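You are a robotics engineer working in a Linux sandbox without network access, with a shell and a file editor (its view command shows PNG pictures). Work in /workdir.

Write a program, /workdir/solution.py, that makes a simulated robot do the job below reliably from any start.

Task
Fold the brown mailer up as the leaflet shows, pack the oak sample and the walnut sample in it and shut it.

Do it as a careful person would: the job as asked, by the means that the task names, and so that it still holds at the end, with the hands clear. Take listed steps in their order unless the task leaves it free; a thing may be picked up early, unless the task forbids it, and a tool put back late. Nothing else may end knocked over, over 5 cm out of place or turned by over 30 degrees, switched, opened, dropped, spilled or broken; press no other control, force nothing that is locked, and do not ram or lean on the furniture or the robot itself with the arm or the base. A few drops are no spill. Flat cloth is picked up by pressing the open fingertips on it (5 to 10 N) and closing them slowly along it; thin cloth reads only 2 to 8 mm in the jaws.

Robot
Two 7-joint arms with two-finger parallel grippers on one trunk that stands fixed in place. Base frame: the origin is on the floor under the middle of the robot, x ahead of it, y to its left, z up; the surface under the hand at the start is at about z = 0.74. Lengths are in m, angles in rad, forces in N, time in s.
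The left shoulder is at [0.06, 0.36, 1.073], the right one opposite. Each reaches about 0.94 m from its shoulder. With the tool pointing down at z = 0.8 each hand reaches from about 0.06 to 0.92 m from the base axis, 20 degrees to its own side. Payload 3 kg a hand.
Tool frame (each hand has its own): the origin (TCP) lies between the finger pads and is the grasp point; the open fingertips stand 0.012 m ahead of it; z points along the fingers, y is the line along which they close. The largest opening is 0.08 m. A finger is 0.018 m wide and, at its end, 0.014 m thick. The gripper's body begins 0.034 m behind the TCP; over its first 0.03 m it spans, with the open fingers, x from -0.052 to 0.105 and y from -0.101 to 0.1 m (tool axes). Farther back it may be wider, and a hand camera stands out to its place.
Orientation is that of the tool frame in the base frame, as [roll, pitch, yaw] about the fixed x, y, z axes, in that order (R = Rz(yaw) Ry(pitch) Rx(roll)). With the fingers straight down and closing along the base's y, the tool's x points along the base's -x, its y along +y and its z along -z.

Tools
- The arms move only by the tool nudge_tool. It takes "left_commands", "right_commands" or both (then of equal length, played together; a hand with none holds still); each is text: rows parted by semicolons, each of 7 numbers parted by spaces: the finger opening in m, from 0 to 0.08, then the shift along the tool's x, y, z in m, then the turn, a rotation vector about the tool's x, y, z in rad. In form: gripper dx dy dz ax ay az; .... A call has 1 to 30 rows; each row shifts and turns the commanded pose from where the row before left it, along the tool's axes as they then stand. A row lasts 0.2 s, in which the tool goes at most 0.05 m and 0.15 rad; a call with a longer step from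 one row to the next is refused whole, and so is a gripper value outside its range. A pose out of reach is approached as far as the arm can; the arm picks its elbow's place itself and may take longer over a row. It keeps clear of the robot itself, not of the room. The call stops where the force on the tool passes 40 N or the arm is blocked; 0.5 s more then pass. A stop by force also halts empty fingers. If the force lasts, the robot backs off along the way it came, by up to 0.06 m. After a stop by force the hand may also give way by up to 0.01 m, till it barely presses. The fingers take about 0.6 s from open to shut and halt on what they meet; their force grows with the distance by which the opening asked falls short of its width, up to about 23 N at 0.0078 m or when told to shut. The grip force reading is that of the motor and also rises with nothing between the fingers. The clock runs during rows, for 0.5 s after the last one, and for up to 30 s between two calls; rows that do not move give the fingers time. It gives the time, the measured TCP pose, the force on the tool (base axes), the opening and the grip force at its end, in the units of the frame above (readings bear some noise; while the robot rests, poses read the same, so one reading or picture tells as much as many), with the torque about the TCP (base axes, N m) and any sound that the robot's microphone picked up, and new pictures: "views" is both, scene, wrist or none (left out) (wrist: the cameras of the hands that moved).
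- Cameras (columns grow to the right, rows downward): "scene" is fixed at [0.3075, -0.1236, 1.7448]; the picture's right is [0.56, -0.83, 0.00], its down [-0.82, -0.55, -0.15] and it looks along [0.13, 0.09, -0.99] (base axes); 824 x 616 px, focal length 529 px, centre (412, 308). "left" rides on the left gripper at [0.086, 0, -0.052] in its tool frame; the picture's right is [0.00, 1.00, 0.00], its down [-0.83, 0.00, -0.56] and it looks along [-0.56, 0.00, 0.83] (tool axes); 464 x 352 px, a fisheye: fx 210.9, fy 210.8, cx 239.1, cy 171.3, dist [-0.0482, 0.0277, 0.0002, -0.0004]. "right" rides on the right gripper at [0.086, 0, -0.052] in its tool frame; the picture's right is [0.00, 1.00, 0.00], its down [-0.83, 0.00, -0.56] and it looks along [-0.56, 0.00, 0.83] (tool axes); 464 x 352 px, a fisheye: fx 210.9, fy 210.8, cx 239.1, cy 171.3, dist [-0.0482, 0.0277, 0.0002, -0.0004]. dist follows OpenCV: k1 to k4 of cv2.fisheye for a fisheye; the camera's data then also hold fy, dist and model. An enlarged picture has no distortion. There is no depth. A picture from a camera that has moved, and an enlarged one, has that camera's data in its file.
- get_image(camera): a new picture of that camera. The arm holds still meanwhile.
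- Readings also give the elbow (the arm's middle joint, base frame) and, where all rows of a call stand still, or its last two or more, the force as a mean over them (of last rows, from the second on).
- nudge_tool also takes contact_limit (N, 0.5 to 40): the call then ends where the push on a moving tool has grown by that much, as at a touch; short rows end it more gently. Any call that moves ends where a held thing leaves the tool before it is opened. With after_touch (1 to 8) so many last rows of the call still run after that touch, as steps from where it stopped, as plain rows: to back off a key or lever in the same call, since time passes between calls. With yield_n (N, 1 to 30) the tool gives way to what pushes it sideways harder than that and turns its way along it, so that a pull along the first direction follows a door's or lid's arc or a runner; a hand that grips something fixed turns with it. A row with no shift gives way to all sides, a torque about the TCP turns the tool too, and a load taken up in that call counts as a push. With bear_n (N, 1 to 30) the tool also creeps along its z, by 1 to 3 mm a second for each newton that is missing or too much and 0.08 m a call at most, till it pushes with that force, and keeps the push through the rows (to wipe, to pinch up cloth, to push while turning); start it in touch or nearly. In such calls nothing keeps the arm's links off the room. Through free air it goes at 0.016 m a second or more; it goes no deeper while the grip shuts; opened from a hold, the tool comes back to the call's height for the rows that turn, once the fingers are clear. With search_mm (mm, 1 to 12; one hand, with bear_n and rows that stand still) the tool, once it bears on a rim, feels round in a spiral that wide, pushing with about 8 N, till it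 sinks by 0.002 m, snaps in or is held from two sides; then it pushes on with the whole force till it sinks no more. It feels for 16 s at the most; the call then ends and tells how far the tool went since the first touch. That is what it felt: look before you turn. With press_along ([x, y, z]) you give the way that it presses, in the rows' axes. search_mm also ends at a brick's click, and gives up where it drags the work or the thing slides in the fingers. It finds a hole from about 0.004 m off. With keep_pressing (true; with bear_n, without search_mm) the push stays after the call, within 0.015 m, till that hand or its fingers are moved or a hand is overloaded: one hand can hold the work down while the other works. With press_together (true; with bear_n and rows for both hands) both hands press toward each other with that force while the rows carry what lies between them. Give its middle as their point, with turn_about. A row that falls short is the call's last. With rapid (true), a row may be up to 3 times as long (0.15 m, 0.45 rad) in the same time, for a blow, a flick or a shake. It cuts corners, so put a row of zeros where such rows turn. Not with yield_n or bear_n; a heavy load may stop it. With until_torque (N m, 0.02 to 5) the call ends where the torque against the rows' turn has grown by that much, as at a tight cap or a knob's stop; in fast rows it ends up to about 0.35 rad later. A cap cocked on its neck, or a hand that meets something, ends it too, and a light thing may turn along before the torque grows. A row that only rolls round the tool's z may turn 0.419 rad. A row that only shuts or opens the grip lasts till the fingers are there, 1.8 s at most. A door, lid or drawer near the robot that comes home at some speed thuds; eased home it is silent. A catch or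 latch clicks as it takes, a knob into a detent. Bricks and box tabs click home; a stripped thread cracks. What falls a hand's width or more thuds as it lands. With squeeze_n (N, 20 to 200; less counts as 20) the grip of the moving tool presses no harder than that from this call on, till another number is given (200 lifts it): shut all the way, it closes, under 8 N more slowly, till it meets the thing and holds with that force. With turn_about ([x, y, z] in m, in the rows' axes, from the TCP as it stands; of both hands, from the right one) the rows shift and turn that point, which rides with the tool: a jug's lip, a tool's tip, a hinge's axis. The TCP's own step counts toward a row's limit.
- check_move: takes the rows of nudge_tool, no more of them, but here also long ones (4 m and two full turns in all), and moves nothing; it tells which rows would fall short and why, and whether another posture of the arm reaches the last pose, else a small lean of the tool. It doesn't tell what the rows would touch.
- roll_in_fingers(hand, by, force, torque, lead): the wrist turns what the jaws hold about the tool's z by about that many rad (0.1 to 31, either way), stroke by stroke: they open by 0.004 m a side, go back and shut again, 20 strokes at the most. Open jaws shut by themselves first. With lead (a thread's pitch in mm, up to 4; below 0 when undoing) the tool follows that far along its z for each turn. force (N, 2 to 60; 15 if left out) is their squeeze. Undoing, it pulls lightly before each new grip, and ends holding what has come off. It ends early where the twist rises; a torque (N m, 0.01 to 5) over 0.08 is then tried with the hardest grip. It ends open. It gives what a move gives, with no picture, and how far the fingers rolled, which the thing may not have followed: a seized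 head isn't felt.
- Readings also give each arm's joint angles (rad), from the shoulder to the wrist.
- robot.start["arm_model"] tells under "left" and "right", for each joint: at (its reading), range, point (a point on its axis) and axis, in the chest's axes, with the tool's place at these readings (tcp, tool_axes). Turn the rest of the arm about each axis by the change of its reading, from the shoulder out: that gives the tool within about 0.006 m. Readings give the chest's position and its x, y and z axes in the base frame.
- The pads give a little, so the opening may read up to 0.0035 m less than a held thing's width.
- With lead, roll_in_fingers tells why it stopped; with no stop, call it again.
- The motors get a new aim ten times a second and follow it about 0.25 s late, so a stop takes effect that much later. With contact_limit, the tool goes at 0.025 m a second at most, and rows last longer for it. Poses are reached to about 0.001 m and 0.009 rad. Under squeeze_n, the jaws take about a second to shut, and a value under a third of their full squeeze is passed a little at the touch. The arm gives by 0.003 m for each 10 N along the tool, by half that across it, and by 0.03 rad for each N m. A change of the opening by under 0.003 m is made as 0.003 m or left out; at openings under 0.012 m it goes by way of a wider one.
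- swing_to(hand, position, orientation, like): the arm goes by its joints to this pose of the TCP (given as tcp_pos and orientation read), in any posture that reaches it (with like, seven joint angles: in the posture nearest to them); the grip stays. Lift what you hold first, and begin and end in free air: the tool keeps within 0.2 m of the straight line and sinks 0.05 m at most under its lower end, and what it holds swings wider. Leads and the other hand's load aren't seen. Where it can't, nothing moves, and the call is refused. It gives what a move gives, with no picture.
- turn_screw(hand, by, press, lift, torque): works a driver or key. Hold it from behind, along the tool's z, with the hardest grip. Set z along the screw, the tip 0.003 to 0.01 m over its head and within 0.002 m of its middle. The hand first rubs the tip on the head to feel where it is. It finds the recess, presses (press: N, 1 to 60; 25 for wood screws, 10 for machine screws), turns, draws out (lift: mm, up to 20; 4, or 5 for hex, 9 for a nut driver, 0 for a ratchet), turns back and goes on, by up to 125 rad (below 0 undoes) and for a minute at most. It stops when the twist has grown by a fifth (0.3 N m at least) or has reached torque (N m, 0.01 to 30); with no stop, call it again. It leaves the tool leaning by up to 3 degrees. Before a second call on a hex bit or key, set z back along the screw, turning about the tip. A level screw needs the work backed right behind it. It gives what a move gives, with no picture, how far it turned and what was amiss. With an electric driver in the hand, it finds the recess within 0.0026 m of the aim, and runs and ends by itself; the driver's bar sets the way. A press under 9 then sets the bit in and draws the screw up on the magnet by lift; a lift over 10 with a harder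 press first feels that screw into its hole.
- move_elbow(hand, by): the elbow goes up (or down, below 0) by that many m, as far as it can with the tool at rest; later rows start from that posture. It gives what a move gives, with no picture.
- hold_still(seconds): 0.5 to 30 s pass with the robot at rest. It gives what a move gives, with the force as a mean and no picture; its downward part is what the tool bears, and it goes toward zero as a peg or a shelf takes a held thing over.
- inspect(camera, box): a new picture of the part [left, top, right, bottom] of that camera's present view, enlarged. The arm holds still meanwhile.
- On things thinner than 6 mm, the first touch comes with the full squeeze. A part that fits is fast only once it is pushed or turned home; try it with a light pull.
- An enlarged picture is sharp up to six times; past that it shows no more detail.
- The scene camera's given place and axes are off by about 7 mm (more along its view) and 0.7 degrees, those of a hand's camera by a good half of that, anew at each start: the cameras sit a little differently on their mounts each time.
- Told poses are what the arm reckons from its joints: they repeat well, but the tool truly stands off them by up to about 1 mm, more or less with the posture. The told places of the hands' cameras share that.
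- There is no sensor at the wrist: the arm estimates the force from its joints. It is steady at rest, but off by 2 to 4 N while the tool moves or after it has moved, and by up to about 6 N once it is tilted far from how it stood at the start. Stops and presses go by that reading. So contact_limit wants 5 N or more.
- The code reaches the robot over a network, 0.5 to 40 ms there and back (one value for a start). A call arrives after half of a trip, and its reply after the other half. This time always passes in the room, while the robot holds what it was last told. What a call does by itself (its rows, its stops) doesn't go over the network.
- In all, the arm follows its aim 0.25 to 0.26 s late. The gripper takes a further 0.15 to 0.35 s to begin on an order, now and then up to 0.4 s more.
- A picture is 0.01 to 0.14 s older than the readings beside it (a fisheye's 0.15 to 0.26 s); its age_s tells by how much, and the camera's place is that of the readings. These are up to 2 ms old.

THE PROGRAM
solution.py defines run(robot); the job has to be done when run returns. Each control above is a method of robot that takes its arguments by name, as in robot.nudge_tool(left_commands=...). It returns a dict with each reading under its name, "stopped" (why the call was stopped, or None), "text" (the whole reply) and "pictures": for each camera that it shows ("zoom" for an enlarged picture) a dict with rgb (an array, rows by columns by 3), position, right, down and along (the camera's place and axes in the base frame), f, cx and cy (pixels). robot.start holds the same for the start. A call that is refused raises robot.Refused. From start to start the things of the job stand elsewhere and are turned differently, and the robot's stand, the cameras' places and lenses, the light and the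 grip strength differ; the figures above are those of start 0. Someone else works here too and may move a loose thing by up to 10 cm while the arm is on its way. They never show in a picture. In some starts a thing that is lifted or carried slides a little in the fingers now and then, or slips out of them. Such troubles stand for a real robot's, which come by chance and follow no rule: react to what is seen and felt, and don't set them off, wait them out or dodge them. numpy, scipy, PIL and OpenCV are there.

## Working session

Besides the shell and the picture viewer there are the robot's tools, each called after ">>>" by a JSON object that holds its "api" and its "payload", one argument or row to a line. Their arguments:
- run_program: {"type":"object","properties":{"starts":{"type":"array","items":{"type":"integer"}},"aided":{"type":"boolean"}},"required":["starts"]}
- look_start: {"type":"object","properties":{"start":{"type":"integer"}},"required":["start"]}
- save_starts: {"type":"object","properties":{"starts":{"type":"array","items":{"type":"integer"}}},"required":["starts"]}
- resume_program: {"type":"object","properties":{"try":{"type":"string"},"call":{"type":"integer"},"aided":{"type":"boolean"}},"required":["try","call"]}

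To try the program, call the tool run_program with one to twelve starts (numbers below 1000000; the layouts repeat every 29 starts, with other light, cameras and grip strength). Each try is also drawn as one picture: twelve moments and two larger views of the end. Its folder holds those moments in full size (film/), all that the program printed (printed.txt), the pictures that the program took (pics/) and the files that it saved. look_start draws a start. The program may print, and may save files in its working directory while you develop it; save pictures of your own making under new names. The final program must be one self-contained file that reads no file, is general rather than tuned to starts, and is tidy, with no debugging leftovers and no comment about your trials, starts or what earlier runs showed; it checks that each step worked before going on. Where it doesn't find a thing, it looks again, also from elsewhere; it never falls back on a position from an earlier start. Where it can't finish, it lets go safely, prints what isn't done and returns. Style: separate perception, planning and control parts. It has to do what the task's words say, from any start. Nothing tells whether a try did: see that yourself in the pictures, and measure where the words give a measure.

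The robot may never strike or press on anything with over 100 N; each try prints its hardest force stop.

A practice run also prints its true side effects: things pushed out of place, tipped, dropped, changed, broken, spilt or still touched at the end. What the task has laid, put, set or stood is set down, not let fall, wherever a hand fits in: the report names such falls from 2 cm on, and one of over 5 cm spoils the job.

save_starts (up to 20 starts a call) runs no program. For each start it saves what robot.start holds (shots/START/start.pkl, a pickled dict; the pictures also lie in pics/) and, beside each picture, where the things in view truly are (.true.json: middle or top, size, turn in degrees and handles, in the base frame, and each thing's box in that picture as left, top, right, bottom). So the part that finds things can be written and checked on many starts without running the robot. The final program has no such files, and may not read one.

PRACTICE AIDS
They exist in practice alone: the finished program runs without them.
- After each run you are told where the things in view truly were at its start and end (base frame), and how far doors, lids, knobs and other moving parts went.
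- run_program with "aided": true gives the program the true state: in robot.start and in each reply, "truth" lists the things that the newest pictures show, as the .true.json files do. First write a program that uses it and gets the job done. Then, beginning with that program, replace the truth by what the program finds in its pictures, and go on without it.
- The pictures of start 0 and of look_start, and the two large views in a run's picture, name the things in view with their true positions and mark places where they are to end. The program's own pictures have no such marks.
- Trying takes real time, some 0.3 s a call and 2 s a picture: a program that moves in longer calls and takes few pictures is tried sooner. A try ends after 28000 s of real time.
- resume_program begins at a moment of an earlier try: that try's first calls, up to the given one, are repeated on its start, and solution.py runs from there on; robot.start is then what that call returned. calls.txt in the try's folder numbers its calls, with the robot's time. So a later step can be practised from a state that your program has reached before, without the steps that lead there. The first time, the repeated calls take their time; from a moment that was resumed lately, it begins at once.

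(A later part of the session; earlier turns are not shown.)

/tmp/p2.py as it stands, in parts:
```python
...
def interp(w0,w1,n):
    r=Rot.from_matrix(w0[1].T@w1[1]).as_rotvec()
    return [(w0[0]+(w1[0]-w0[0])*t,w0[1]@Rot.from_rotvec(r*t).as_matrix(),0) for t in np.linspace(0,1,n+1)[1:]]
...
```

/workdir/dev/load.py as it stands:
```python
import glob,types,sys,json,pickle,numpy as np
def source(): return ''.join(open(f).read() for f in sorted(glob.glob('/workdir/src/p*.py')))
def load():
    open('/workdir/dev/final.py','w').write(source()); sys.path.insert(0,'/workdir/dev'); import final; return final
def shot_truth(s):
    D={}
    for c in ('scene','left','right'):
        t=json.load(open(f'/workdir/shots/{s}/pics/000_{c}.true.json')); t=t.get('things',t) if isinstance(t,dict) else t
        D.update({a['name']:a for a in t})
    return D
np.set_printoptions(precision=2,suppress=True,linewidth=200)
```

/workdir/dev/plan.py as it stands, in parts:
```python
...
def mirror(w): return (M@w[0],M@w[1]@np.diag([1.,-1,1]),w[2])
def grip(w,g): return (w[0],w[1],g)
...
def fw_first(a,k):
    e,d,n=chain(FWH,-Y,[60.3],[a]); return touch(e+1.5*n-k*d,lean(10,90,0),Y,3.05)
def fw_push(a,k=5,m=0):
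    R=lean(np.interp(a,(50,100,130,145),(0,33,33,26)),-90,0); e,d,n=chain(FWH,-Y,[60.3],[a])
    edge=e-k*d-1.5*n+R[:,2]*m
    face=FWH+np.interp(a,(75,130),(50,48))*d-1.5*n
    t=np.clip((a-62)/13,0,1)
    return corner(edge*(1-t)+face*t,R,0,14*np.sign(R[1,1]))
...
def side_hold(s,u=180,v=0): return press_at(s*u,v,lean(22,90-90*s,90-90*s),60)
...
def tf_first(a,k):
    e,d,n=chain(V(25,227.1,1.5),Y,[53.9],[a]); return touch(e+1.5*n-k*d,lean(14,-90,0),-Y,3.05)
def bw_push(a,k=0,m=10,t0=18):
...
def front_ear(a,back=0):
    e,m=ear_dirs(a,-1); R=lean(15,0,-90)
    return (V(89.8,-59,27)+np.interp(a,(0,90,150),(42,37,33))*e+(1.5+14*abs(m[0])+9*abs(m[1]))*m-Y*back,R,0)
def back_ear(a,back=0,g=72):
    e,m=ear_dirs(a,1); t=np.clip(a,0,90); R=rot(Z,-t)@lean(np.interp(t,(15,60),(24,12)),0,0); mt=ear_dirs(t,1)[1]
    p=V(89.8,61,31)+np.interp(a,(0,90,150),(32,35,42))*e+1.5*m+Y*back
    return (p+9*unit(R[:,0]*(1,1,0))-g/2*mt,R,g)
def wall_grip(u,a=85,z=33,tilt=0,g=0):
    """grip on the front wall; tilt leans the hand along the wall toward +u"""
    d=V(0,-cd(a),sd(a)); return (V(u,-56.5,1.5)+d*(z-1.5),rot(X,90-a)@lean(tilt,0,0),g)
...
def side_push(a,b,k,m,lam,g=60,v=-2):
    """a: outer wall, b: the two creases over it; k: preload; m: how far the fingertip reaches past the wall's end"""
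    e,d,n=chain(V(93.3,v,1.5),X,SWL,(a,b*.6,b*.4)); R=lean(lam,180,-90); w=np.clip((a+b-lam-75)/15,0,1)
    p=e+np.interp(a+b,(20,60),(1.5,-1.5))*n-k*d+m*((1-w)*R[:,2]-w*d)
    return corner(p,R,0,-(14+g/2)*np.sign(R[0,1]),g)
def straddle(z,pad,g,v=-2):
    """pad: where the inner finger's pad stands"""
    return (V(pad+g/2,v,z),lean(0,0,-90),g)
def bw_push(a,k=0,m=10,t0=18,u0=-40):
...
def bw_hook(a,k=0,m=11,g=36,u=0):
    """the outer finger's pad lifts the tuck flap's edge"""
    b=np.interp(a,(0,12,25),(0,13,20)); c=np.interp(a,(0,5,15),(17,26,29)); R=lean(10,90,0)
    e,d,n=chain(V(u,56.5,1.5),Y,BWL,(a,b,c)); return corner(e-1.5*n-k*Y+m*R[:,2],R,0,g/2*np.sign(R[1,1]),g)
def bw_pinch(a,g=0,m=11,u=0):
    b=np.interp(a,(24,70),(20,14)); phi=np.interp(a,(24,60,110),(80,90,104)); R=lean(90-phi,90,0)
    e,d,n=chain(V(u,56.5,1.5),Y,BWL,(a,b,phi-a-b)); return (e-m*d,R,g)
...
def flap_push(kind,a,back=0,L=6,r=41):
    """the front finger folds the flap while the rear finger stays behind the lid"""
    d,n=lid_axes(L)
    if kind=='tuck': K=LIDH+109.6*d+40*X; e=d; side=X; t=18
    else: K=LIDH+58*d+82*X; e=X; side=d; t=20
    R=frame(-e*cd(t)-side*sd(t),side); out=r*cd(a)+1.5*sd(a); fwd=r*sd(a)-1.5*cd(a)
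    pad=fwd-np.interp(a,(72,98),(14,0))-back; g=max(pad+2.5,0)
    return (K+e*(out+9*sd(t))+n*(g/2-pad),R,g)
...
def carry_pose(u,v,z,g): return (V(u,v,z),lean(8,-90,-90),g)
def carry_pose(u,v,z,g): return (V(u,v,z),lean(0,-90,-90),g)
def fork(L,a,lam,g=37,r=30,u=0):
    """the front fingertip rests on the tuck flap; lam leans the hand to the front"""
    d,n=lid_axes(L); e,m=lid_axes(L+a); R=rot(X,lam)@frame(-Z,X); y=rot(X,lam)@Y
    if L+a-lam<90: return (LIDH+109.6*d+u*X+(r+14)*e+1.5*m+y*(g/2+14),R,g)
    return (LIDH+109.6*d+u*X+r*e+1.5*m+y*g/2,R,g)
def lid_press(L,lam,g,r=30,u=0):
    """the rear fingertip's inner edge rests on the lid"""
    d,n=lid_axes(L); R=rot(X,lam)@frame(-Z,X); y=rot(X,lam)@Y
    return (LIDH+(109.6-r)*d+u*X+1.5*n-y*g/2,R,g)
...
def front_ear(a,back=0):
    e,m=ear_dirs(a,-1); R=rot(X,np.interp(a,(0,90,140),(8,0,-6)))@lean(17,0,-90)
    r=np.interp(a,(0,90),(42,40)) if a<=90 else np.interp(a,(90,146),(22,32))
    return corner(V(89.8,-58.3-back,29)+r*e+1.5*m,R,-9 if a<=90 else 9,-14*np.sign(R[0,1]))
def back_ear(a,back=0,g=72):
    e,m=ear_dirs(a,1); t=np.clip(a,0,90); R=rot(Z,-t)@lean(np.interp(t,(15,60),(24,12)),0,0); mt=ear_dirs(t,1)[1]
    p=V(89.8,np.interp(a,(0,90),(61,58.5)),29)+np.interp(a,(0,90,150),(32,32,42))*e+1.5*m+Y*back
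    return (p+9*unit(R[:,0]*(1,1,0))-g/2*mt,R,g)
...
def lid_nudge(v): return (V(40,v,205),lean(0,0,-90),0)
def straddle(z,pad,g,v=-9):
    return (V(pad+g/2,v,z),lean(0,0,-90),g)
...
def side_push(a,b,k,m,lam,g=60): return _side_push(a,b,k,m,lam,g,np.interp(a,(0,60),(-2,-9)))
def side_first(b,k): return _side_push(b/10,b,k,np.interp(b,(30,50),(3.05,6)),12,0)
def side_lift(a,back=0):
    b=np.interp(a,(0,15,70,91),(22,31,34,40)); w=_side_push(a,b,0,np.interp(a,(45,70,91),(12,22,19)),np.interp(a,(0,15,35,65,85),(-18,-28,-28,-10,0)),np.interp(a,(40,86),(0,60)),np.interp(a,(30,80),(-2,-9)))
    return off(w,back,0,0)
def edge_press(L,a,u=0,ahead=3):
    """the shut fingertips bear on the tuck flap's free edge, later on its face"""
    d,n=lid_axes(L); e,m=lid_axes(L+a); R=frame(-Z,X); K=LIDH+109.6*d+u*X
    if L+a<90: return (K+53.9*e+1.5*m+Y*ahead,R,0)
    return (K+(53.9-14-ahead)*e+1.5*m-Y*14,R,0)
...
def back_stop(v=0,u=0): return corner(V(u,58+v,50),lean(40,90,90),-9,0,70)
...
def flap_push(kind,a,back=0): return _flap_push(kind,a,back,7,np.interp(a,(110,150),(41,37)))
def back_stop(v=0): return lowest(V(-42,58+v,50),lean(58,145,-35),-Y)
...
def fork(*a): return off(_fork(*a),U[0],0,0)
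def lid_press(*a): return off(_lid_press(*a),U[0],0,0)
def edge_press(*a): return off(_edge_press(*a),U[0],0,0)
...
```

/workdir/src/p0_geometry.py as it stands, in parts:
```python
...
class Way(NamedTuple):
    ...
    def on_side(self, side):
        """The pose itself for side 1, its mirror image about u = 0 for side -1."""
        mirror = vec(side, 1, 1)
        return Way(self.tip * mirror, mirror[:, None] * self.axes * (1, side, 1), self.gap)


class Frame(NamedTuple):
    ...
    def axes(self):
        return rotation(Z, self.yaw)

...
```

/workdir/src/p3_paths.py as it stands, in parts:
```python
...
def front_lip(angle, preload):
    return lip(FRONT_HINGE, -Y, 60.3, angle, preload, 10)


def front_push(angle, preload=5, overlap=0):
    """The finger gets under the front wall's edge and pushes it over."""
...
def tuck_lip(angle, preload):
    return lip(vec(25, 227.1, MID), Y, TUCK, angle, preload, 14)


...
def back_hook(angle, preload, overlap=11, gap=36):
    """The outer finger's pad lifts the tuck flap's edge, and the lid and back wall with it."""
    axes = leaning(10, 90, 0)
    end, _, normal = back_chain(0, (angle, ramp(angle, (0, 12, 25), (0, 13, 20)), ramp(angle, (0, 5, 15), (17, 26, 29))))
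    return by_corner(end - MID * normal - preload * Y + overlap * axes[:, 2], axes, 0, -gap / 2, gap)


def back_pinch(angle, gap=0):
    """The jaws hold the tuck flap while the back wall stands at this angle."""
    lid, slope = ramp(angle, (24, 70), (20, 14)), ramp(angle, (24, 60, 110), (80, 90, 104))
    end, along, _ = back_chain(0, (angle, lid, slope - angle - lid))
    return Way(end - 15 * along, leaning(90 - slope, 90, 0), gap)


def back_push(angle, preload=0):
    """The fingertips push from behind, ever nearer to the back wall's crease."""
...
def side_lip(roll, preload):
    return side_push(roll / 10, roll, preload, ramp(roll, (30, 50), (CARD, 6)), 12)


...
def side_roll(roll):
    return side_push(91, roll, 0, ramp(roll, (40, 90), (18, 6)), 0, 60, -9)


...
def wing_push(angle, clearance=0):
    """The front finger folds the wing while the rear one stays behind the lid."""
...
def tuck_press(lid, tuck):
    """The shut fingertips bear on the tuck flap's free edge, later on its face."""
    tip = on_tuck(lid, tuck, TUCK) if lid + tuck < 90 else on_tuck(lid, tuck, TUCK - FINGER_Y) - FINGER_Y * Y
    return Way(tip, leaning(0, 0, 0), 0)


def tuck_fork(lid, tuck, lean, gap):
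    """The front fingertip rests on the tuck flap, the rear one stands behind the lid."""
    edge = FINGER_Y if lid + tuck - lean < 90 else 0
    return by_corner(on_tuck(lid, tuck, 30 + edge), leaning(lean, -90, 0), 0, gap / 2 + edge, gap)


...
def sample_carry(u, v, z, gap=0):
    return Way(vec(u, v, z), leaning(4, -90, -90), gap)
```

```bash
cd /workdir/dev; cat > /tmp/cmp.py <<'E'
import sys; sys.path.insert(0,'/workdir/dev')
import load; F=load.load()
import plan as P, numpy as np
from scipy.spatial.transform import Rotation as R
def d(name,pairs):
    w=[0,0,0]; arg=None
    for k,(a,b) in pairs:
        e=[np.linalg.norm(a.tip-b[0]),np.degrees(R.from_matrix(a.axes.T@b[1]).magnitude()),abs(a.gap-b[2])]
        if e[0]>w[0]: arg=k
        w=np.maximum(w,e)
    print('%-14s'%name,np.round(w,2),arg)
A=lambda a,b,n=30:np.linspace(a,b,n)
d('base_hold',[(0,(F.BASE_HOLD,P.FW_HOLD))])
d('front_lip',[(a,(F.front_lip(a,4),P.fw_first(a,4))) for a in A(0,33)])
d('front_push',[(a,(F.front_push(a,5,7),P.fw_push(a,5,7))) for a in A(0,148)])
d('tuck_lip',[(a,(F.tuck_lip(a,4),P.tf_first(a,4))) for a in A(0,45)])
d('lidhold',[(0,(F.side_hold(60,170,60),P.LID_HOLD))])
d('sidehold',[(0,(F.side_hold(175),P.grip(P.side_hold(-1,175),70)))])
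d('hook',[(a,(F.back_hook(a,2,13,20),P.bw_hook(a,2,13,20))) for a in A(0,24)])
d('pinch',[(a,(F.back_pinch(a,0),P.bw_pinch(a,0,15))) for a in A(24,108)])
d('bpush',[(a,(F.back_push(a,-3),P.bw_push(a,-3))) for a in A(36,148)])
d('bear',[(a,(F.back_ear(a),P.back_ear(a))) for a in A(0,146)])
d('fear',[(a,(F.front_ear(a),P.front_ear(a))) for a in A(0,148)])
d('nudge',[(a,(F.lid_nudge(a),P.lid_nudge(a))) for a in A(42,115)])
d('slip',[(a,(F.side_lip(a,6),P.side_first(a,6))) for a in A(0,56)])
d('slift',[(a,(F.side_lift(a),P.side_lift(a))) for a in A(0,90)])
d('slift>15',[(a,(F.side_lift(a),P.side_lift(a))) for a in A(15,90)])
d('sroll',[(b,(F.side_roll(b),P.side_push(91,b,0,np.interp(b,(40,90),(18,6)),0))) for b in A(50,90)])
d('straddle',[(0,(F.straddle(78,58,60),P.straddle(58,48,60)))])
d('wing',[(a,(F.wing_push(a,0),P.flap_push('wing',a,0))) for a in A(0,153)]+[(0,(F.wing_push(0,22),P.flap_push('wing',0,22)))])
d('stop',[(0,(F.BACK_STOP,P.back_stop(0)))])
d('tpress',[(a,(F.tuck_press(13,a),P.edge_press(13,a))) for a in A(0,118)])
d('fork',[(p,(F.tuck_fork(*p),P.fork(*p))) for p in ((13,68,0,50),(16,76,0,48),(20,88,0,46),(35,115,0,35),(55,115,21,35),(68,115,32,35))])
d('lidp',[(a,(F.lid_press(a,66),P.lid_press(a,32,66))) for a in A(69,93)])
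d('wall',[(0,(F.wall_grip(45,37,89,22,30),P.wall_grip(45,a=89,z=37,tilt=22,g=30))),(1,(F.wall_grip(45,33,85,0,36),P.wall_grip(45,g=36)))])
d('carry',[(0,(F.sample_carry(30,-25,24),P.carry_pose(30,-25,24,0)))])
d('mirror',[(0,(F.wall_grip(45,37,89,22,30).on_side(-1),P.mirror(P.wall_grip(45,a=89,z=37,tilt=22,g=30))))])
E
python3 /tmp/cmp.py
```

```text
base_hold      [0. 0. 0.] 0
front_lip      [0.05 0.   0.  ] 18.20689655172414
front_push     [0. 0. 0.] 66.3448275862069
tuck_lip       [0.05 0.   0.  ] 35.689655172413794
lidhold        [0.29 2.   0.  ] 0
sidehold       [0.29 2.   0.  ] 0
hook           [0. 0. 0.] 10.758620689655173
pinch          [0. 0. 0.] None
bpush          [0. 0. 0.] 63.03448275862069
bear           [0. 0. 0.] 45.310344827586206
fear           [0. 0. 0.] 132.6896551724138
nudge          [0. 0. 0.] None
slip           [0.05 0.   0.  ] 11.586206896551724
slift          [0.97 3.   0.  ] 0.0
slift>15       [0. 0. 0.] 56.37931034482759
sroll          [0. 0. 0.] 50.0
straddle       [0. 0. 0.] None
wing           [0. 0. 0.] None
stop           [0. 0. 0.] 0
tpress         [0. 0. 0.] None
fork           [0. 0. 0.] (13, 68, 0, 50)
lidp           [0. 0. 0.] 69.0
wall           [0. 0. 0.] None
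carry          [0. 0. 0.] None
mirror         [0. 0. 0.] None
```

```bash
cd /workdir; ls runs | tail -22; cat runs/081*/printed.txt | head -40; head -c 1500 runs/081*/calls.txt; python3 -c "
import pickle;s=pickle.load(open('shots/0/start.pkl','rb'));print(s.keys());print(s['text'][:1500])"
```

```text
060_start58
061_start0
062_start0
063_start0
064_start0
065_start0
066_start0
067_start0
068_start0
069_start0
070_start0
071_start0
072_start0
073_start0
074_start0
075_start0
076_start0
077_start0
078_start0
079_start0
080_start0
081_start0
at t515 l[-40 107 49] F[1 3 0] r[-15 33 225] F[ 3 -4 6] lid=9 tf=0 llw=90 rlw=89 bw=89 @[0 0] -0/0
top t523 r[-16 -18 141] F[ 0 -4 3] lid=17 tf=115 llw=90 rlw=89 bw=89 @[0 2] 1/0
rel t531 l[-40 107 48] F[0 3 0] r[-15 -24 199] F[ 1 -1 -1] lid=13 tf=67 llw=90 rlw=89 bw=90 @[0 2] 1/0
over t532 r[-15 28 185] F[0 0 2] lid=13 tf=67 llw=90 rlw=89 bw=90 @[0 2] 1/0
20/88 t534 r[-15 13 158] F[ 1 -2 2] lid=19 tf=86 llw=90 rlw=89 bw=90 @[0 2] 1/0
27/100 t535 r[-15 3 144] F[-1 -3 4] lid=25 tf=98 llw=90 rlw=89 bw=90 @[0 2] 1/0
left the tool, row 5
35/115 t538 r[-15 -5 129] F[ 0 -2 5] lid=34 tf=111 llw=90 rlw=89 bw=91 @[0 3] -0/0
45/115 t539 r[-15 -15 116] F[ 1 -1 4] lid=44 tf=113 llw=90 rlw=89 bw=91 @[0 3] -0/0
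55/115 t540 r[-15 -23 102] F[ 1 -3 3] lid=54 tf=113 llw=90 rlw=89 bw=91 @[0 3] -0/0
68/115 t542 r[-15 -30 83] F[ 1 -3 2] lid=67 tf=111 llw=90 rlw=89 bw=91 @[0 4] 1/0
open t544 r[-15 -44 74] F[1 1 4] lid=67 tf=104 llw=90 rlw=89 bw=91 @[1 0] 1/0
93 t547 r[-15 -49 42] F[ 2 -2 4] lid=91 tf=88 llw=90 rlw=89 bw=91 @[ 0 -1] 1/0
end t555 l[-140 145 149] F[ 1 1 -2] r[-14 -50 195] F[ 2 -2 0] lid=91 tf=88 llw=? rlw=89 bw=91
later t561 r[-15 -50 195] F[ 1 -2 0] lid=91 tf=88 llw=? rlw=89 bw=91
1 1.6 s nudge_tool
2 3.4 s swing_to
3 5.1 s swing_to
4 7.2 s nudge_tool
5 9.6 s nudge_tool
6 11.3 s nudge_tool
7 12.6 s nudge_tool
8 15.6 s nudge_tool
9 18.5 s nudge_tool
10 25.1 s nudge_tool
11 26.6 s nudge_tool
12 28.9 s nudge_tool
13 36.5 s hold_still
14 39.2 s nudge_tool
15 40.9 s nudge_tool
16 43.8 s nudge_tool
17 46.2 s swing_to
18 49.0 s swing_to
19 51.1 s nudge_tool
20 52.2 s nudge_tool
21 54.6 s nudge_tool
22 55.5 s nudge_tool
23 58.0 s nudge_tool
24 59.3 s nudge_tool
25 63.1 s nudge_tool
26 65.6 s nudge_tool
27 67.5 s nudge_tool
28 71.0 s nudge_tool
29 72.9 s swing_to
30 76.5 s swing_to
31 78.7 s nudge_tool
32 79.8 s nudge_tool
33 82.2 s nudge_tool
34 83.7 s nudge_tool
35 87.6 s nudge_tool
36 91.2 s nudge_tool
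37 92.7 s nudge_tool
38 95.2 s nudge_tool
39 98.2 s nudge_tool
40 100.2 s nudge_tool
41 102.5 s nudge_tool
42 106.2 s nudge_tool
43 112.2 s nudge_tool
44 115.5 s nudge_tool
45 117.7 s nudge_tool
46 126.3 s hold_still
47 130.0 s nudge_tool
48 130.7 s nudge_tool
49 133.9 s nudge_tool
50 138.4 s swing_to
51 140.5 s nudge_tool
52 142.2 s nudge_tool
53 144.2 s nudge_tool
54 147.5 s nudge_tool
55 149.0 s nudge_tool
56 150.3 s nudge_tool
57 152.9 s nudge_tool
58 156.2 s swing_to
59 160.5 s swing_to
60 162.7 s nudge_tool
61 165.0 s nudge_tool
62 169.1 s nudge_tool
63 171.1 s nudge_tool
64 177.6 s hold_still
65 181.3 s nudge_tool
66 185.9 s nudge_tool
67 192.4 s hold_still
68 194.9 s nudge_tool
69 196.6 s nudge_tool
70 198.6 s nudge_tool
71 200.4 s swing_to
72 203.7 s dict_keys(['stopped', 'text', 'time', 'left_tcp_pos', 'left_orientation', 'left_force', 'left_ft_torque', 'left_gripper_width', 'left_finger_force', 'left_joint angles', 'left_elbow', 'right_tcp_pos', 'right_orientation', 'right_force', 'right_ft_torque', 'right_gripper_width', 'right_finger_force', 'right_joint angles', 'right_elbow', 'chest position', 'chest axes', 'pictures', 'arm_model'])
time: 0.0
left_tcp_pos: [0.5534, 0.1451, 1.0179]
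left_orientation: [-3.141, 0.0, -3.142]
left_force: [0.0, 0.0, 0.0]
left_ft_torque: [0.0, 0.0, 0.0]
left_gripper_width: 0.08
left_finger_force: 0.1
left_joint angles: [0.321, 0.03, 0.091, 2.176, -0.003, 0.935, 0.412]
left_elbow: [0.1451, 0.324, 1.386]
right_tcp_pos: [0.6129, -0.3303, 1.0599]
right_orientation: [-3.141, 0.0, -3.14]
right_force: [0.0, 0.0, 0.0]
right_ft_torque: [0.0, 0.0, 0.0]
right_gripper_width: 0.08
right_finger_force: 0.1
right_joint angles: [0.07, 0.03, -0.017, 2.063, 0.002, 1.051, 0.051]
right_elbow: [0.152, -0.355, 1.3861]
chest position: [0.0001, -0.0, 1.073]
chest axes: [[1.0, 0.0, 0.0], [0.0, 1.0, 0.0], [0.0, 0.0, 1.0]]
```

View /workdir/start0/pics/000_scene.png

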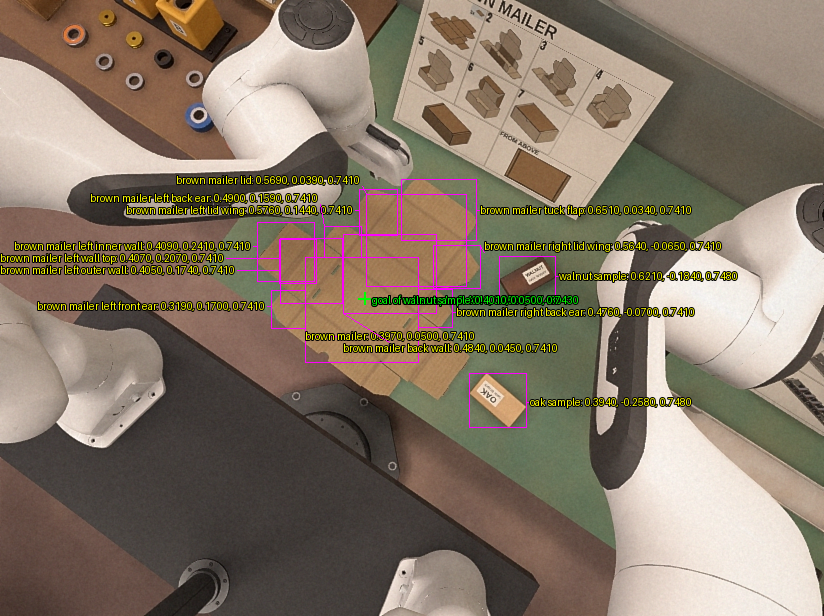

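```bash
cd /workdir; for r in 064 067 068 069 076; do echo == $r; cat runs/$r*/printed.txt | cut -c1-170 | head -48; done
```

```text
== 064
press 20 20
press 13 20
press 25 25
0.0025
end t131 l[-15 62 250] F[ 0 3 -1] r[174 0 30] F[ 2 -1 -1] bw=85 lid=13 tf=2 row=0 fw=82 @[ 1 -1] 0/0
carry t150 l[-137 -53 319] F[1 1 1] r[ 45 -109 102] F[ 3 -1 0] fw=82 bw=78 @[-1 -1] 0/0
press 20 26
end t202 l[-171 0 116] F[0 2 0] r[218 -29 127] F[ 3 -2 2] rfe=7 rbe=? fw=? bw=? lid=11 @[-8 25] 7/0
press 12 23
end t252 l[-219 -30 126] F[0 1 1] r[172 -1 117] F[ 1 -1 0] lfe=99 lbe=80 fw=? bw=? lid=? @[-8 24] 8/0
0.0
end t341 l[ -62 -129 74] F[0 4 1] r[ 89 -2 119] F[ 0 -1 1] row=0 rwt=4 riw=14 fw=82 bw=72 @[1 2] -0/0
hold t360 l[-271 -2 9] F[-1 2 4] r[ 45 -56 37] F[ 4 -4 13] low=0 lwt=-0 liw=0 lfe=99 lbe=? fw=89 bw=72 @[1 0] 1/0
pre t362 l[-261 -2 9] F[-12 1 3] r[ 45 -56 37] F[ 4 -3 12] low=0 lwt=-0 liw=0 lfe=99 lbe=? fw=89 bw=72 @[1 0] 1/0
52 t366 l[-237 -2 61] F[-5 1 0] r[ 46 -56 36] F[ 7 -3 12] low=1 lwt=36 liw=16 lfe=99 lbe=80 fw=89 bw=72 @[2 0] 1/0
40 t368 l[-186 -2 91] F[-2 3 0] r[ 46 -56 36] F[ 7 -3 12] low=24 lwt=59 liw=14 lfe=99 lbe=80 fw=89 bw=72 @[2 0] 1/0
90 t371 l[-110 -2 99] F[-3 0 0] r[ 46 -56 36] F[ 6 -4 13] low=66 lwt=63 liw=13 lfe=99 lbe=80 fw=89 bw=72 @[1 0] 1/0
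flat t373 l[-80 -2 67] F[-2 2 5] r[ 46 -56 36] F[ 6 -3 13] low=82 lwt=64 liw=33 lfe=99 lbe=94 fw=89 bw=72 @[1 0] 1/0
z50 t374 l[-77 -2 52] F[ 1 -1 10] r[ 45 -56 36] F[ 6 -3 12] low=90 lwt=30 liw=83 lfe=99 lbe=102 fw=89 bw=73 @[1 0] 1/0
z22 t376 l[-75 -1 26] F[ 2 1 15] r[ 45 -56 37] F[ 4 -2 12] low=89 lwt=33 liw=110 lfe=97 lbe=89 fw=89 bw=73 @[1 0] 1/0
g30 t377 l[-77 -1 25] F[ 7 1 11] r[ 44 -56 36] F[ 2 -1 11] low=89 lwt=34 liw=111 lfe=96 lbe=89 fw=89 bw=74 @[0 0] 1/0
g22 t378 l[-79 -2 25] F[10 2 9] r[ 43 -56 36] F[-2 -1 11] low=90 lwt=35 liw=113 lfe=95 lbe=89 fw=89 bw=74 @[-2 0] 1/0
g14 t380 l[-83 -2 25] F[13 1 10] r[ 41 -56 36] F[-7 -1 8] low=90 lwt=36 liw=113 lfe=94 lbe=89 fw=88 bw=74 @[-4 0] 1/0
shut t381 l[-84 -2 25] F[14 0 8] r[ 40 -57 36] F[-8 -1 8] low=90 lwt=38 liw=114 lfe=94 lbe=89 fw=88 bw=75 @[-4 0] 1/0
0.0302
z20/0 t383 l[-85 -3 23] F[11 0 10] low=90 lwt=40 liw=114 fw=88 bw=75 @[-4 0] 1/0
z17/0 t384 l[-86 -2 22] F[ 9 -2 17] low=90 lwt=41 liw=116 fw=88 bw=76 @[-4 0] 1/0
z14/0 t385 l[-85 -2 22] F[ 7 -5 25] low=90 lwt=40 liw=115 fw=88 bw=76 @[-4 0] 1/0
z11/0 t386 l[-85 -2 22] F[ 5 -8 33] low=89 lwt=42 liw=114 fw=88 bw=77 @[-4 0] 1/0
z10/0 t387 l[-85 -2 22] F[ 5 -9 34] low=89 lwt=43 liw=113 fw=88 bw=77 @[-4 0] 1/0
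z10/0 t390 l[-87 -2 21] F[ 4 -8 33] low=89 lwt=47 liw=112 fw=88 bw=78 @[-4 0] 1/0
z8/0 t392 l[-88 -2 21] F[ 3 -9 37] low=89 lwt=48 liw=113 fw=88 bw=79 @[-4 0] 1/0
z8/0 t395 l[-90 -1 21] F[-2 -8 37] low=90 lwt=53 liw=114 fw=88 bw=80 @[-4 0] 1/0
z8/0 t399 l[-92 -1 21] F[-5 -6 36] low=90 lwt=57 liw=118 fw=88 bw=81 @[-3 0] 1/0
z8/0 t402 l[-92 0 20] F[-8 -6 38] low=90 lwt=61 liw=119 fw=88 bw=82 @[-2 0] 1/0
z8/0 t406 l[-92 0 20] F[-7 -5 34] low=90 lwt=63 liw=117 fw=88 bw=82 @[-2 0] 1/0
z8/0 t409 l[-91 1 20] F[-7 -4 36] low=90 lwt=65 liw=115 fw=88 bw=82 @[-2 0] 1/0
z8/0 t413 l[-91 1 20] F[-7 -4 33] low=90 lwt=66 liw=113 fw=88 bw=82 @[-1 1] 1/0
z6/0 t413 l[-91 1 20] F[-6 -4 37] low=90 lwt=67 liw=113 fw=88 bw=82 @[-1 1] 1/0
z6/0 t417 l[-91 0 19] F[-5 -4 37] low=90 lwt=69 liw=111 fw=88 bw=82 @[-1 1] 1/0
z6/0 t420 l[-91 1 19] F[-5 -4 34] low=90 lwt=71 liw=109 fw=88 bw=83 @[-1 1] 1/0
open t425 l[-90 -2 120] F[ 0 0 -1] r[ 44 -56 36] F[ 2 -2 11] low=90 lwt=70 liw=109 fw=89 bw=83 @[-1 0] 1/0
end t429 l[-90 -2 120] F[-1 0 0] r[ 61 -128 74] F[ 1 -2 0] low=90 lwt=70 liw=109 fw=89 bw=83 @[0 1] 1/0
oak sample [ 357.0778 -131.4491    0.    ] -7.5844391864388285 [0.095, 0.05, 0.017]
width 0.0
over t447 r[-29 -24 90] F[ 2 -2 2] @[0 0] 0/0
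in t450 r[-29 -14 23] F[ 1 -2 1] fw=89 bw=83 lid=11 @[0 0] 0/0
out t453 r[-30 -50 130] F[ 2 -1 0] fw=89 bw=83 lid=11 @[0 0] 0/0
== 067
press 24 24
b146 t171 l[-172 -1 6] F[ 1 -5 25] r[21 29 35] F[ 2 -3 3] rfe=-1 rbe=141 fw=82 bw=76 lid=11 @[0 1] -0/0
f148 t186 l[-172 0 6] F[ 1 -3 25] r[ 78 -31 24] F[2 0 2] rfe=143 rbe=82 fw=81 bw=76 lid=? @[0 1] -0/0
rel t195 l[-172 0 6] F[ 1 -4 26] r[140 -29 74] F[ 2 -2 1] rfe=84 rbe=82 fw=? bw=? lid=? @[0 1] -0/0
end t197 l[-172 -1 116] F[0 1 0] r[219 -30 123] F[ 2 -2 0] rfe=84 rbe=82 fw=? bw=? lid=? @[0 1] -0/0
press 20 26
b146 t216 l[-21 29 36] F[-2 -1 0] r[171 0 6] F[ 5 -10 27] lfe=-1 lbe=142 fw=78 bw=75 lid=11 @[0 0] -0/0
f148 t231 l[-77 -31 24] F[-3 3 2] r[171 0 6] F[ 5 -9 26] lfe=144 lbe=83 fw=82 bw=75 lid=? @[0 0] -0/0
rel t239 l[-138 -30 74] F[0 2 0] r[171 0 6] F[ 4 -8 25] lfe=84 lbe=83 fw=? bw=? lid=? @[0 0] -0/0
end t241 l[-218 -29 124] F[-3 2 0] r[173 0 115] F[ 3 -1 0] lfe=84 lbe=83 fw=? bw=? lid=? @[0 0] -0/0
nudge t263 l[-45 -59 37] F[-1 0 15] r[ 40 42 205] F[2 0 0] row=? rwt=? riw=? rfe=83 rbe=? fw=90 bw=88 lid=11 @[ 0 -2] -0/0
nudged t267 l[-45 -59 37] F[-1 -1 17] r[270 -2 19] F[ 0 -2 1] row=0 rwt=-0 riw=0 rfe=83 rbe=? fw=90 bw=85 lid=11 @[ 0 -2] -0/0
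pre t270 l[-45 -58 37] F[-3 -1 16] r[260 -2 9] F[13 -3 6] row=0 rwt=-0 riw=0 rfe=83 rbe=? fw=90 bw=85 @[-1 -2] -0/0
flat t281 l[-46 -58 37] F[-4 -1 17] r[79 -9 67] F[ 1 -2 2] row=3 rwt=26 riw=-1 rfe=84 rbe=82 fw=90 bw=84 @[-2 -1] -0/0
z50 t282 l[-46 -58 37] F[-3 0 12] r[77 -9 50] F[ 1 -2 0] row=3 rwt=26 riw=-1 rfe=84 rbe=82 fw=90 bw=84 @[-2 -1] -0/0
z22 t284 l[-46 -58 37] F[-2 0 13] r[77 -9 23] F[ 1 -2 1] row=3 rwt=26 riw=-1 rfe=84 rbe=82 fw=90 bw=84 @[-2 -1] -0/0
shut t287 l[-45 -58 37] F[-1 0 14] r[89 -9 23] F[-1 -1 1] row=3 rwt=26 riw=-1 rfe=89 rbe=82 fw=89 bw=84 @[-1 -1] -0/0
0.003
z20/0 t288 r[89 -8 23] F[-1 0 6] row=3 rwt=26 riw=-1 fw=90 bw=84 @[-1 -1] -0/0
z17/0 t289 r[88 -8 22] F[ 1 0 10] row=3 rwt=26 riw=-1 fw=90 bw=84 @[-1 -1] -0/0
z14/0 t290 r[88 -7 21] F[ 2 -2 15] row=3 rwt=26 riw=-1 fw=92 bw=84 @[-1 -1] -0/0
z11/0 t291 r[88 -7 20] F[ 4 -1 19] row=3 rwt=26 riw=-1 fw=92 bw=84 @[-1 -1] -0/0
z8/0 t292 r[88 -7 20] F[ 6 -5 28] row=3 rwt=26 riw=-1 fw=92 bw=84 @[-1 -1] 1/0
z8/0 t296 r[88 -7 20] F[ 6 -4 26] row=3 rwt=26 riw=-1 fw=92 bw=84 @[-1 -2] 1/0
z6/0 t296 r[88 -7 20] F[ 5 -3 28] row=3 rwt=26 riw=-1 fw=92 bw=84 @[-1 -2] 1/0
z6/0 t300 r[88 -7 20] F[ 5 -3 27] row=3 rwt=26 riw=-1 fw=92 bw=84 @[-1 -2] 1/0
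z6/0 t303 r[87 -7 20] F[ 5 -3 27] row=3 rwt=26 riw=-1 fw=92 bw=84 @[-1 -2] 1/0
z6/0 t307 r[87 -7 20] F[ 4 -3 27] row=3 rwt=26 riw=-1 fw=92 bw=84 @[-1 -2] 1/0
FAILED click {'liw': 0.3, 'lwt': -0.3, 'bw': 83.6, 'low': 0.2, 'rbe': 81.9, 'lid': 11.1, 'lfe': 83.9, 'fw': 92.4, 'lbe': 83.0, 'row': 3.3, 'rlw': 0.2, 'rfe': 90.3, 'rwt':
== 068
nudge t264 l[-47 -57 38] F[-1 0 17] r[ 41 42 205] F[ 0 -1 2] row=? rwt=? riw=? rfe=84 rbe=? fw=89 bw=89 lid=11 @[-1 0] -0/0
nudged t268 l[-46 -57 38] F[-2 0 17] r[243 -2 12] F[ 1 -2 2] row=0 rwt=-0 riw=0 rfe=84 rbe=? fw=89 bw=85 lid=11 @[-1 0] -0/0
pre t271 l[-46 -57 38] F[-1 1 16] r[231 -1 3] F[ 6 -1 2] row=0 rwt=-0 riw=0 rfe=84 rbe=82 fw=89 bw=85 @[-1 0] -0/0
56 t275 l[-47 -57 38] F[-2 1 16] r[204 -1 58] F[ 5 -1 3] row=2 rwt=39 riw=15 rfe=84 rbe=82 fw=89 bw=85 @[-1 0] -0/0
rel t280 l[-47 -57 38] F[-2 1 16] r[239 -1 11] F[ 1 -2 3] row=-0 rwt=16 riw=2 rfe=83 rbe=? fw=89 bw=85 @[-1 0] -0/0
40 t284 l[-46 -57 38] F[-2 0 16] r[173 -3 85] F[ 3 -1 -1] row=31 rwt=34 riw=11 rfe=84 rbe=82 fw=90 bw=85 @[-1 0] -0/1
90 t287 l[-46 -57 38] F[-1 2 16] r[112 -9 100] F[ 1 -1 2] row=72 rwt=55 riw=12 rfe=88 rbe=86 fw=89 bw=83 @[-1 0] -0/0
flat t289 l[-46 -57 38] F[-2 1 16] r[80 -8 67] F[ 3 -4 3] row=87 rwt=79 riw=12 rfe=89 rbe=89 fw=89 bw=83 @[-1 0] -0/0
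z50 t290 l[-46 -57 38] F[-2 0 18] r[79 -9 51] F[ 1 -3 5] row=88 rwt=88 riw=24 rfe=89 rbe=90 fw=89 bw=83 @[-1 0] -0/0
z22 t292 l[-46 -57 37] F[-1 1 15] r[78 -9 22] F[-1 -2 4] row=89 rwt=94 riw=55 rfe=89 rbe=89 fw=89 bw=85 @[-1 0] -0/0
shut t297 l[-44 -57 37] F[ 3 2 16] r[91 -9 24] F[-2 -2 3] row=90 rwt=70 riw=110 rfe=90 rbe=90 fw=89 bw=85 @[1 1] -0/0
0.0092
z20/0 t298 r[90 -9 24] F[ 0 -5 10] row=90 rwt=70 riw=110 fw=89 bw=85 @[1 1] -0/0
z17/0 t299 r[90 -9 24] F[ 2 -7 17] row=90 rwt=71 riw=109 fw=88 bw=85 @[1 1] -0/0
z14/0 t300 r[90 -8 24] F[ 3 -9 23] row=90 rwt=74 riw=106 fw=88 bw=85 @[1 1] -0/0
z11/2 t301 r[90 -8 22] F[ 4 -8 28] row=90 rwt=81 riw=100 fw=88 bw=86 @[1 1] -0/0
open t305 l[-45 -57 37] F[ 2 2 14] r[ 91 -9 118] F[ 1 -2 2] row=90 rwt=81 riw=98 fw=89 bw=? @[1 1] -0/0
end t310 l[ -63 -129 75] F[0 3 0] r[ 90 -9 118] F[ 1 -1 1] row=90 rwt=81 riw=98 fw=89 bw=88 @[2 2] 1/0
pre t331 l[-231 -2 3] F[-13 1 4] r[ 45 -57 37] F[ 4 -4 12] low=0 lwt=-0 liw=0 lfe=84 lbe=? fw=89 bw=88 @[0 0] 0/0
56 t335 l[-203 -2 58] F[-5 4 1] r[ 46 -56 37] F[ 6 -4 13] low=1 lwt=41 liw=16 lfe=84 lbe=83 fw=89 bw=88 @[1 0] 0/0
rel t340 l[-239 -3 11] F[1 3 0] r[ 45 -56 37] F[ 6 -4 13] low=1 lwt=17 liw=3 lfe=? lbe=? fw=89 bw=88 @[1 0] 0/0
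40 t344 l[-172 -4 84] F[-2 3 -1] r[ 45 -56 37] F[ 3 -3 12] low=32 lwt=33 liw=10 lfe=84 lbe=83 fw=89 bw=88 @[1 1] 0/1
90 t348 l[-111 -9 99] F[-3 2 2] r[ 45 -56 37] F[ 3 -3 14] low=73 lwt=54 liw=13 lfe=88 lbe=88 fw=89 bw=88 @[1 1] 0/0
flat t349 l[-79 -9 66] F[-2 -1 4] r[ 46 -56 37] F[ 5 -2 12] low=89 lwt=77 liw=12 lfe=90 lbe=90 fw=89 bw=? @[2 2] -1/0
z50 t350 l[-78 -9 50] F[-2 1 4] r[ 46 -56 37] F[ 4 -1 12] low=90 lwt=98 liw=12 lfe=90 lbe=90 fw=89 bw=88 @[2 2] -1/0
z22 t352 l[-77 -9 22] F[-1 0 4] r[ 45 -56 36] F[ 3 -2 12] low=90 lwt=99 liw=48 lfe=90 lbe=90 fw=89 bw=88 @[1 1] 0/0
shut t357 l[-90 -9 23] F[1 1 2] r[ 44 -56 37] F[ 0 -1 9] low=90 lwt=77 liw=103 lfe=90 lbe=90 fw=89 bw=88 @[-1 1] 0/0
0.0095
z20/0 t358 l[-90 -9 23] F[-1 -1 11] low=90 lwt=77 liw=103 fw=89 bw=88 @[-1 1] 0/0
z17/0 t359 l[-90 -9 23] F[-2 -3 19] low=90 lwt=78 liw=102 fw=89 bw=88 @[-1 1] 0/0
z14/2 t360 l[-90 -9 22] F[-2 -5 26] low=90 lwt=80 liw=100 fw=89 bw=89 @[-1 1] 0/0
open t364 l[-90 -8 118] F[ 0 0 -1] r[ 44 -56 37] F[ 0 -1 8] low=90 lwt=80 liw=99 fw=89 bw=89 @[0 1] 0/0
end t368 l[-89 -8 118] F[0 1 0] r[ 62 -127 74] F[ 2 -1 -1] low=90 lwt=80 liw=99 fw=89 bw=? @[-2 4] -2/0
oak sample [ 361.1188 -125.7495    0.    ] -6.065385328695413 [0.095, 0.05, 0.017]
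width 0.0
over t391 r[-29 -25 89] F[ 0 -3 1] @[-1 0] -1/0
in t394 r[-29 -17 21] F[ 1 -2 1] fw=89 bw=89 lid=9 @[-1 0] -1/0
out t397 r[-29 -50 130] F[ 1 -1 1] fw=89 bw=89 lid=9 @[-1 0] -1/0
[313. -78.   8.] 83.0
walnut sample [282.9746 102.1855   0.    ] -115.47129573905991 [0.095, 0.05, 0.017]
swing right [ 0.1   0.04  0.25  2.03 -0.07  1.03  0.86] [-0.021, 0.045, 0.374, 2.026, -0.079, 1.026, 0.864] 1.4s None [ 0.1 -0.3 -0.1]
width 0.0495
over t411 r[ 30 -26 90] F[ 0 -1 1] @[-57 -3] 9/0
STOP stopped in row 8 (right hand): the force on the tool passed its limit at 40 N (the readings are from after the
at stop    t=413.2 | l z1.1197 err(mm)[0. 0. 0.] a0.000 F[ 1.7  0.2 -0.1] w0.0305 | r z0.8119 err(mm)[0. 0. 0.] a0.000 F[-2.3 -0.6 -1.4] w0.0500
bw=89 fw=89 liw=99 llw=-0 low=90 lwt=80 lid=11 riw=88 rlw=0 row=90 rwt=92 tf=-0 @[0.525, 0.159, 0.741] -83.0 tilt 0
== 069
[0.5266 0.1016 0.7403] -91.57648611807281
60 [ 344. -103.    0.]
14 [316. -75.   0.]
width 0.0495
over t388 r[-30 -26 83] F[ 1 -3 0] @[0 0] -0/0
in t390 r[-29 -17 21] F[ 2 -2 0] fw=89 bw=89 lid=9 @[0 0] -0/0
out t394 r[-30 -70 130] F[ 1 -2 1] fw=89 bw=89 lid=9 @[0 0] -0/0
[-29.   8.  11.] -3.0
swing right [ 0.1   0.04  0.25  2.03 -0.07  1.03  0.86] [-0.024, 0.044, 0.379, 2.026, -0.08, 1.026, 0.864] 2.0s None [-0.1  0.7  0.8]
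60 [283. 103.   0.]
14 [283. 103.   0.]
width 0.0495
over t410 r[ 31 -26 84] F[ 1 -2 0] @[0 0] -0/0
in t413 r[ 31 -18 23] F[ 2 -3 0] fw=89 bw=89 lid=9 @[0 0] -0/0
out t416 r[ 30 -70 130] F[ 2 -2 1] fw=89 bw=89 lid=9 @[1 0] 1/0
[31.  6. 11.] -1.0
at t435 l[-14 -57 37] F[-2 1 14] r[125 66 122] F[ 4 -1 -2] tf=0 lid=9 rlw=0 fw=90 @[ 0 -1] 1/0
40 t437 l[-14 -57 37] F[-3 -1 17] r[118 47 120] F[ 5 0 -2] tf=0 lid=13 rlw=27 fw=90 @[ 0 -1] 1/0
88 t440 l[-14 -57 37] F[-2 0 16] r[ 88 34 119] F[ 4 -1 -1] tf=0 lid=12 rlw=87 fw=90 @[0 0] 1/1
140 t442 l[-14 -57 37] F[-1 2 12] r[ 55 38 119] F[ 3 -4 -1] tf=0 lid=7 rlw=139 fw=90 @[0 0] 1/0
held t450 l[-14 -57 37] F[-2 1 15] r[ 55 39 119] F[ 4 -3 -2] tf=0 lid=7 rlw=139 fw=90 @[0 0] 1/0
rel t453 l[-14 -57 37] F[-2 1 15] r[142 38 135] F[ 3 -2 -2] tf=0 lid=9 rlw=82 fw=90 @[0 0] 1/0
end t458 l[ -30 -129 74] F[-1 3 0] r[142 39 135] F[ 3 -2 -1] tf=0 lid=9 llw=0 rlw=82 @[0 0] 1/0
at t477 l[-125 67 122] F[-1 2 1] r[ 15 -58 36] F[ 5 -4 8] tf=0 lid=9 llw=0 fw=90 @[ 2 -2] 1/0
40 t480 l[-118 47 120] F[-3 4 -1] r[ 15 -58 36] F[ 4 -5 8] tf=0 lid=11 llw=26 fw=90 @[ 2 -2] 1/0
88 t482 l[-88 35 118] F[-2 3 0] r[ 15 -58 36] F[ 4 -3 7] tf=0 lid=10 llw=84 fw=90 @[ 2 -1] -0/1
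140 t485 l[-55 39 119] F[-2 2 1] r[ 15 -58 36] F[ 3 -1 8] tf=0 lid=6 llw=136 fw=90 @[ 2 -1] -0/0
held t493 l[-55 39 119] F[-1 2 1] r[ 15 -58 36] F[ 3 -2 8] tf=0 lid=6 llw=136 fw=89 @[ 2 -1] -0/0
rel t496 l[-143 39 135] F[ 1 1 -1] r[ 15 -58 36] F[ 4 -1 7] tf=0 lid=9 llw=80 fw=89 @[ 2 -1] -0/0
at t505 l[-40 57 216] F[0 5 1] r[ 15 -57 36] F[ 3 -1 8] tf=0 lid=9 llw=80 fw=89 @[ 2 -1] -0/0
40 t507 l[-40 39 206] F[-1 3 4] r[ 15 -58 36] F[ 4 -2 7] tf=10 lid=14 llw=80 fw=89 @[ 2 -1] -0/0
88 t510 l[-41 34 187] F[ 0 12 27] r[ 15 -60 31] F[ 1 -4 0] tf=61 lid=10 llw=80 fw=89 @[ 2 -3] 1/1
STOP stopped in row 3 (left hand): the force on the tool passed its limit at 41 N (the readings are from after the 
at stop    t=510.8 | l z0.9402 err(mm)[0. 0. 0.] a0.000 F[ 5.3  3.4 10.2] w0.0423 | r z0.7804 err(mm)[0. 0. 0.] a0.000 F[-2.9 -1.6  0.4] w0.0030
bw=89 fw=89 liw=98 llw=80 low=90 lwt=81 lid=12 riw=99 rlw=62 row=90 rwt=80 tf=58 @[0.523, 0.099, 0.741] -91.0 tilt 0
== 076
at t431 l[ -4 -56 37] F[-5 -4 15] r[126 65 121] F[ 4 -1 -2] lid=9 llw=0 rlw=0 fw=90 @[0 1] -0/0
40 t433 l[ -4 -56 37] F[-4 -2 12] r[119 46 119] F[ 6 0 -2] lid=13 llw=0 rlw=29 fw=90 @[0 1] -0/0
88 t436 l[ -4 -56 37] F[-5 -3 14] r[ 89 34 117] F[ 5 -1 -1] lid=12 llw=0 rlw=86 fw=90 @[0 2] -0/1
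153 t440 l[ -4 -55 37] F[-5 -1 13] r[ 54 43 119] F[ 5 -2 -1] lid=7 llw=0 rlw=150 fw=90 @[0 2] -0/0
held t447 l[ -4 -55 37] F[-5 -1 13] r[ 54 43 119] F[ 5 -2 -1] lid=7 llw=0 rlw=150 fw=90 @[0 2] -0/0
rel t450 l[ -4 -55 37] F[-5 -1 13] r[138 36 134] F[ 4 -3 -1] lid=10 llw=0 rlw=89 fw=90 @[0 2] -0/0
end t455 l[ -12 -127 76] F[-1 2 0] r[138 36 133] F[ 3 -2 -1] tf=0 lid=10 llw=0 rlw=89 @[0 2] -0/0
at t475 l[-126 66 123] F[1 3 0] r[ 3 -58 36] F[ 4 -3 10] lid=10 llw=0 rlw=89 fw=90 @[ 0 -2] -0/0
40 t477 l[-119 47 120] F[-4 4 0] r[ 2 -58 36] F[ 4 -4 11] lid=13 llw=24 rlw=89 fw=90 @[-1 -2] -0/0
88 t480 l[-88 34 118] F[-1 3 0] r[ 2 -58 36] F[ 3 -3 10] lid=12 llw=87 rlw=89 fw=90 @[ 0 -1] -0/1
153 t483 l[-53 42 120] F[-2 0 0] r[ 2 -58 36] F[ 4 -2 10] lid=7 llw=152 rlw=? fw=90 @[ 0 -1] -0/0
held t491 l[-53 42 120] F[-2 1 1] r[ 2 -58 36] F[ 3 -2 10] lid=7 llw=151 rlw=? fw=90 @[ 0 -1] -0/0
rel t494 l[-138 36 134] F[2 3 0] r[ 2 -58 36] F[ 3 -2 10] lid=9 llw=89 rlw=89 fw=90 @[ 0 -1] -0/0
end t499 l[-138 36 134] F[1 3 1] r[ 12 -129 76] F[ 2 -1 2] tf=0 lid=9 llw=89 rlw=89 @[ 0 -1] -0/0
Traceback (most recent call last):
  File "solution.py", line 5, in run
    s.flaps(153); s.shut()
                  ~~~~~~^^
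  File "/workdir/dev/stages.py", line 272, in shut
    s.enter(1,work=up(w,8),hold=off(S,0,20,5),turn=.8); s.mv(left=[off(S,0,8,0),S],step=.004); s.B=Box(s.B.pt(0,-2,0),s.B.yaw); S=back_stop(0); w=edge_press(L0,0)
    ~~~~~~~^^^^^^^^^^^^^^^^^^^^^^^^^^^^^^^^^^^^^^^^^^^
  File "/workdir/dev/stages.py", line 48, in enter
    if w is not None: s.swing(h,f(w),turn); ws[h]=[up(f(w),30),f(w)]
                      ~~~~~~~^^^^^^^^^^^^^
  File "/workdir/dev/stages.py", line 42, in swing
    s.g.r=s.robot.swing_to(hand=h,position=p.tolist(),orientation=Rot.from_matrix(R).as_euler('xyz').tolist(),like=q.tolist())
          ~~~~~~~~~~~~~~~~^^^^^^^^^^^^^^^^^^^^^^^^^^^^^^^^^^^^^^^^^^^^^^^^^^^^^^^^^^^^^^^^^^^^^^^^^^^^^^^^^^^^^^^^^^^^^^^^^^^^
Refused: it found no way there; nothing moved
```

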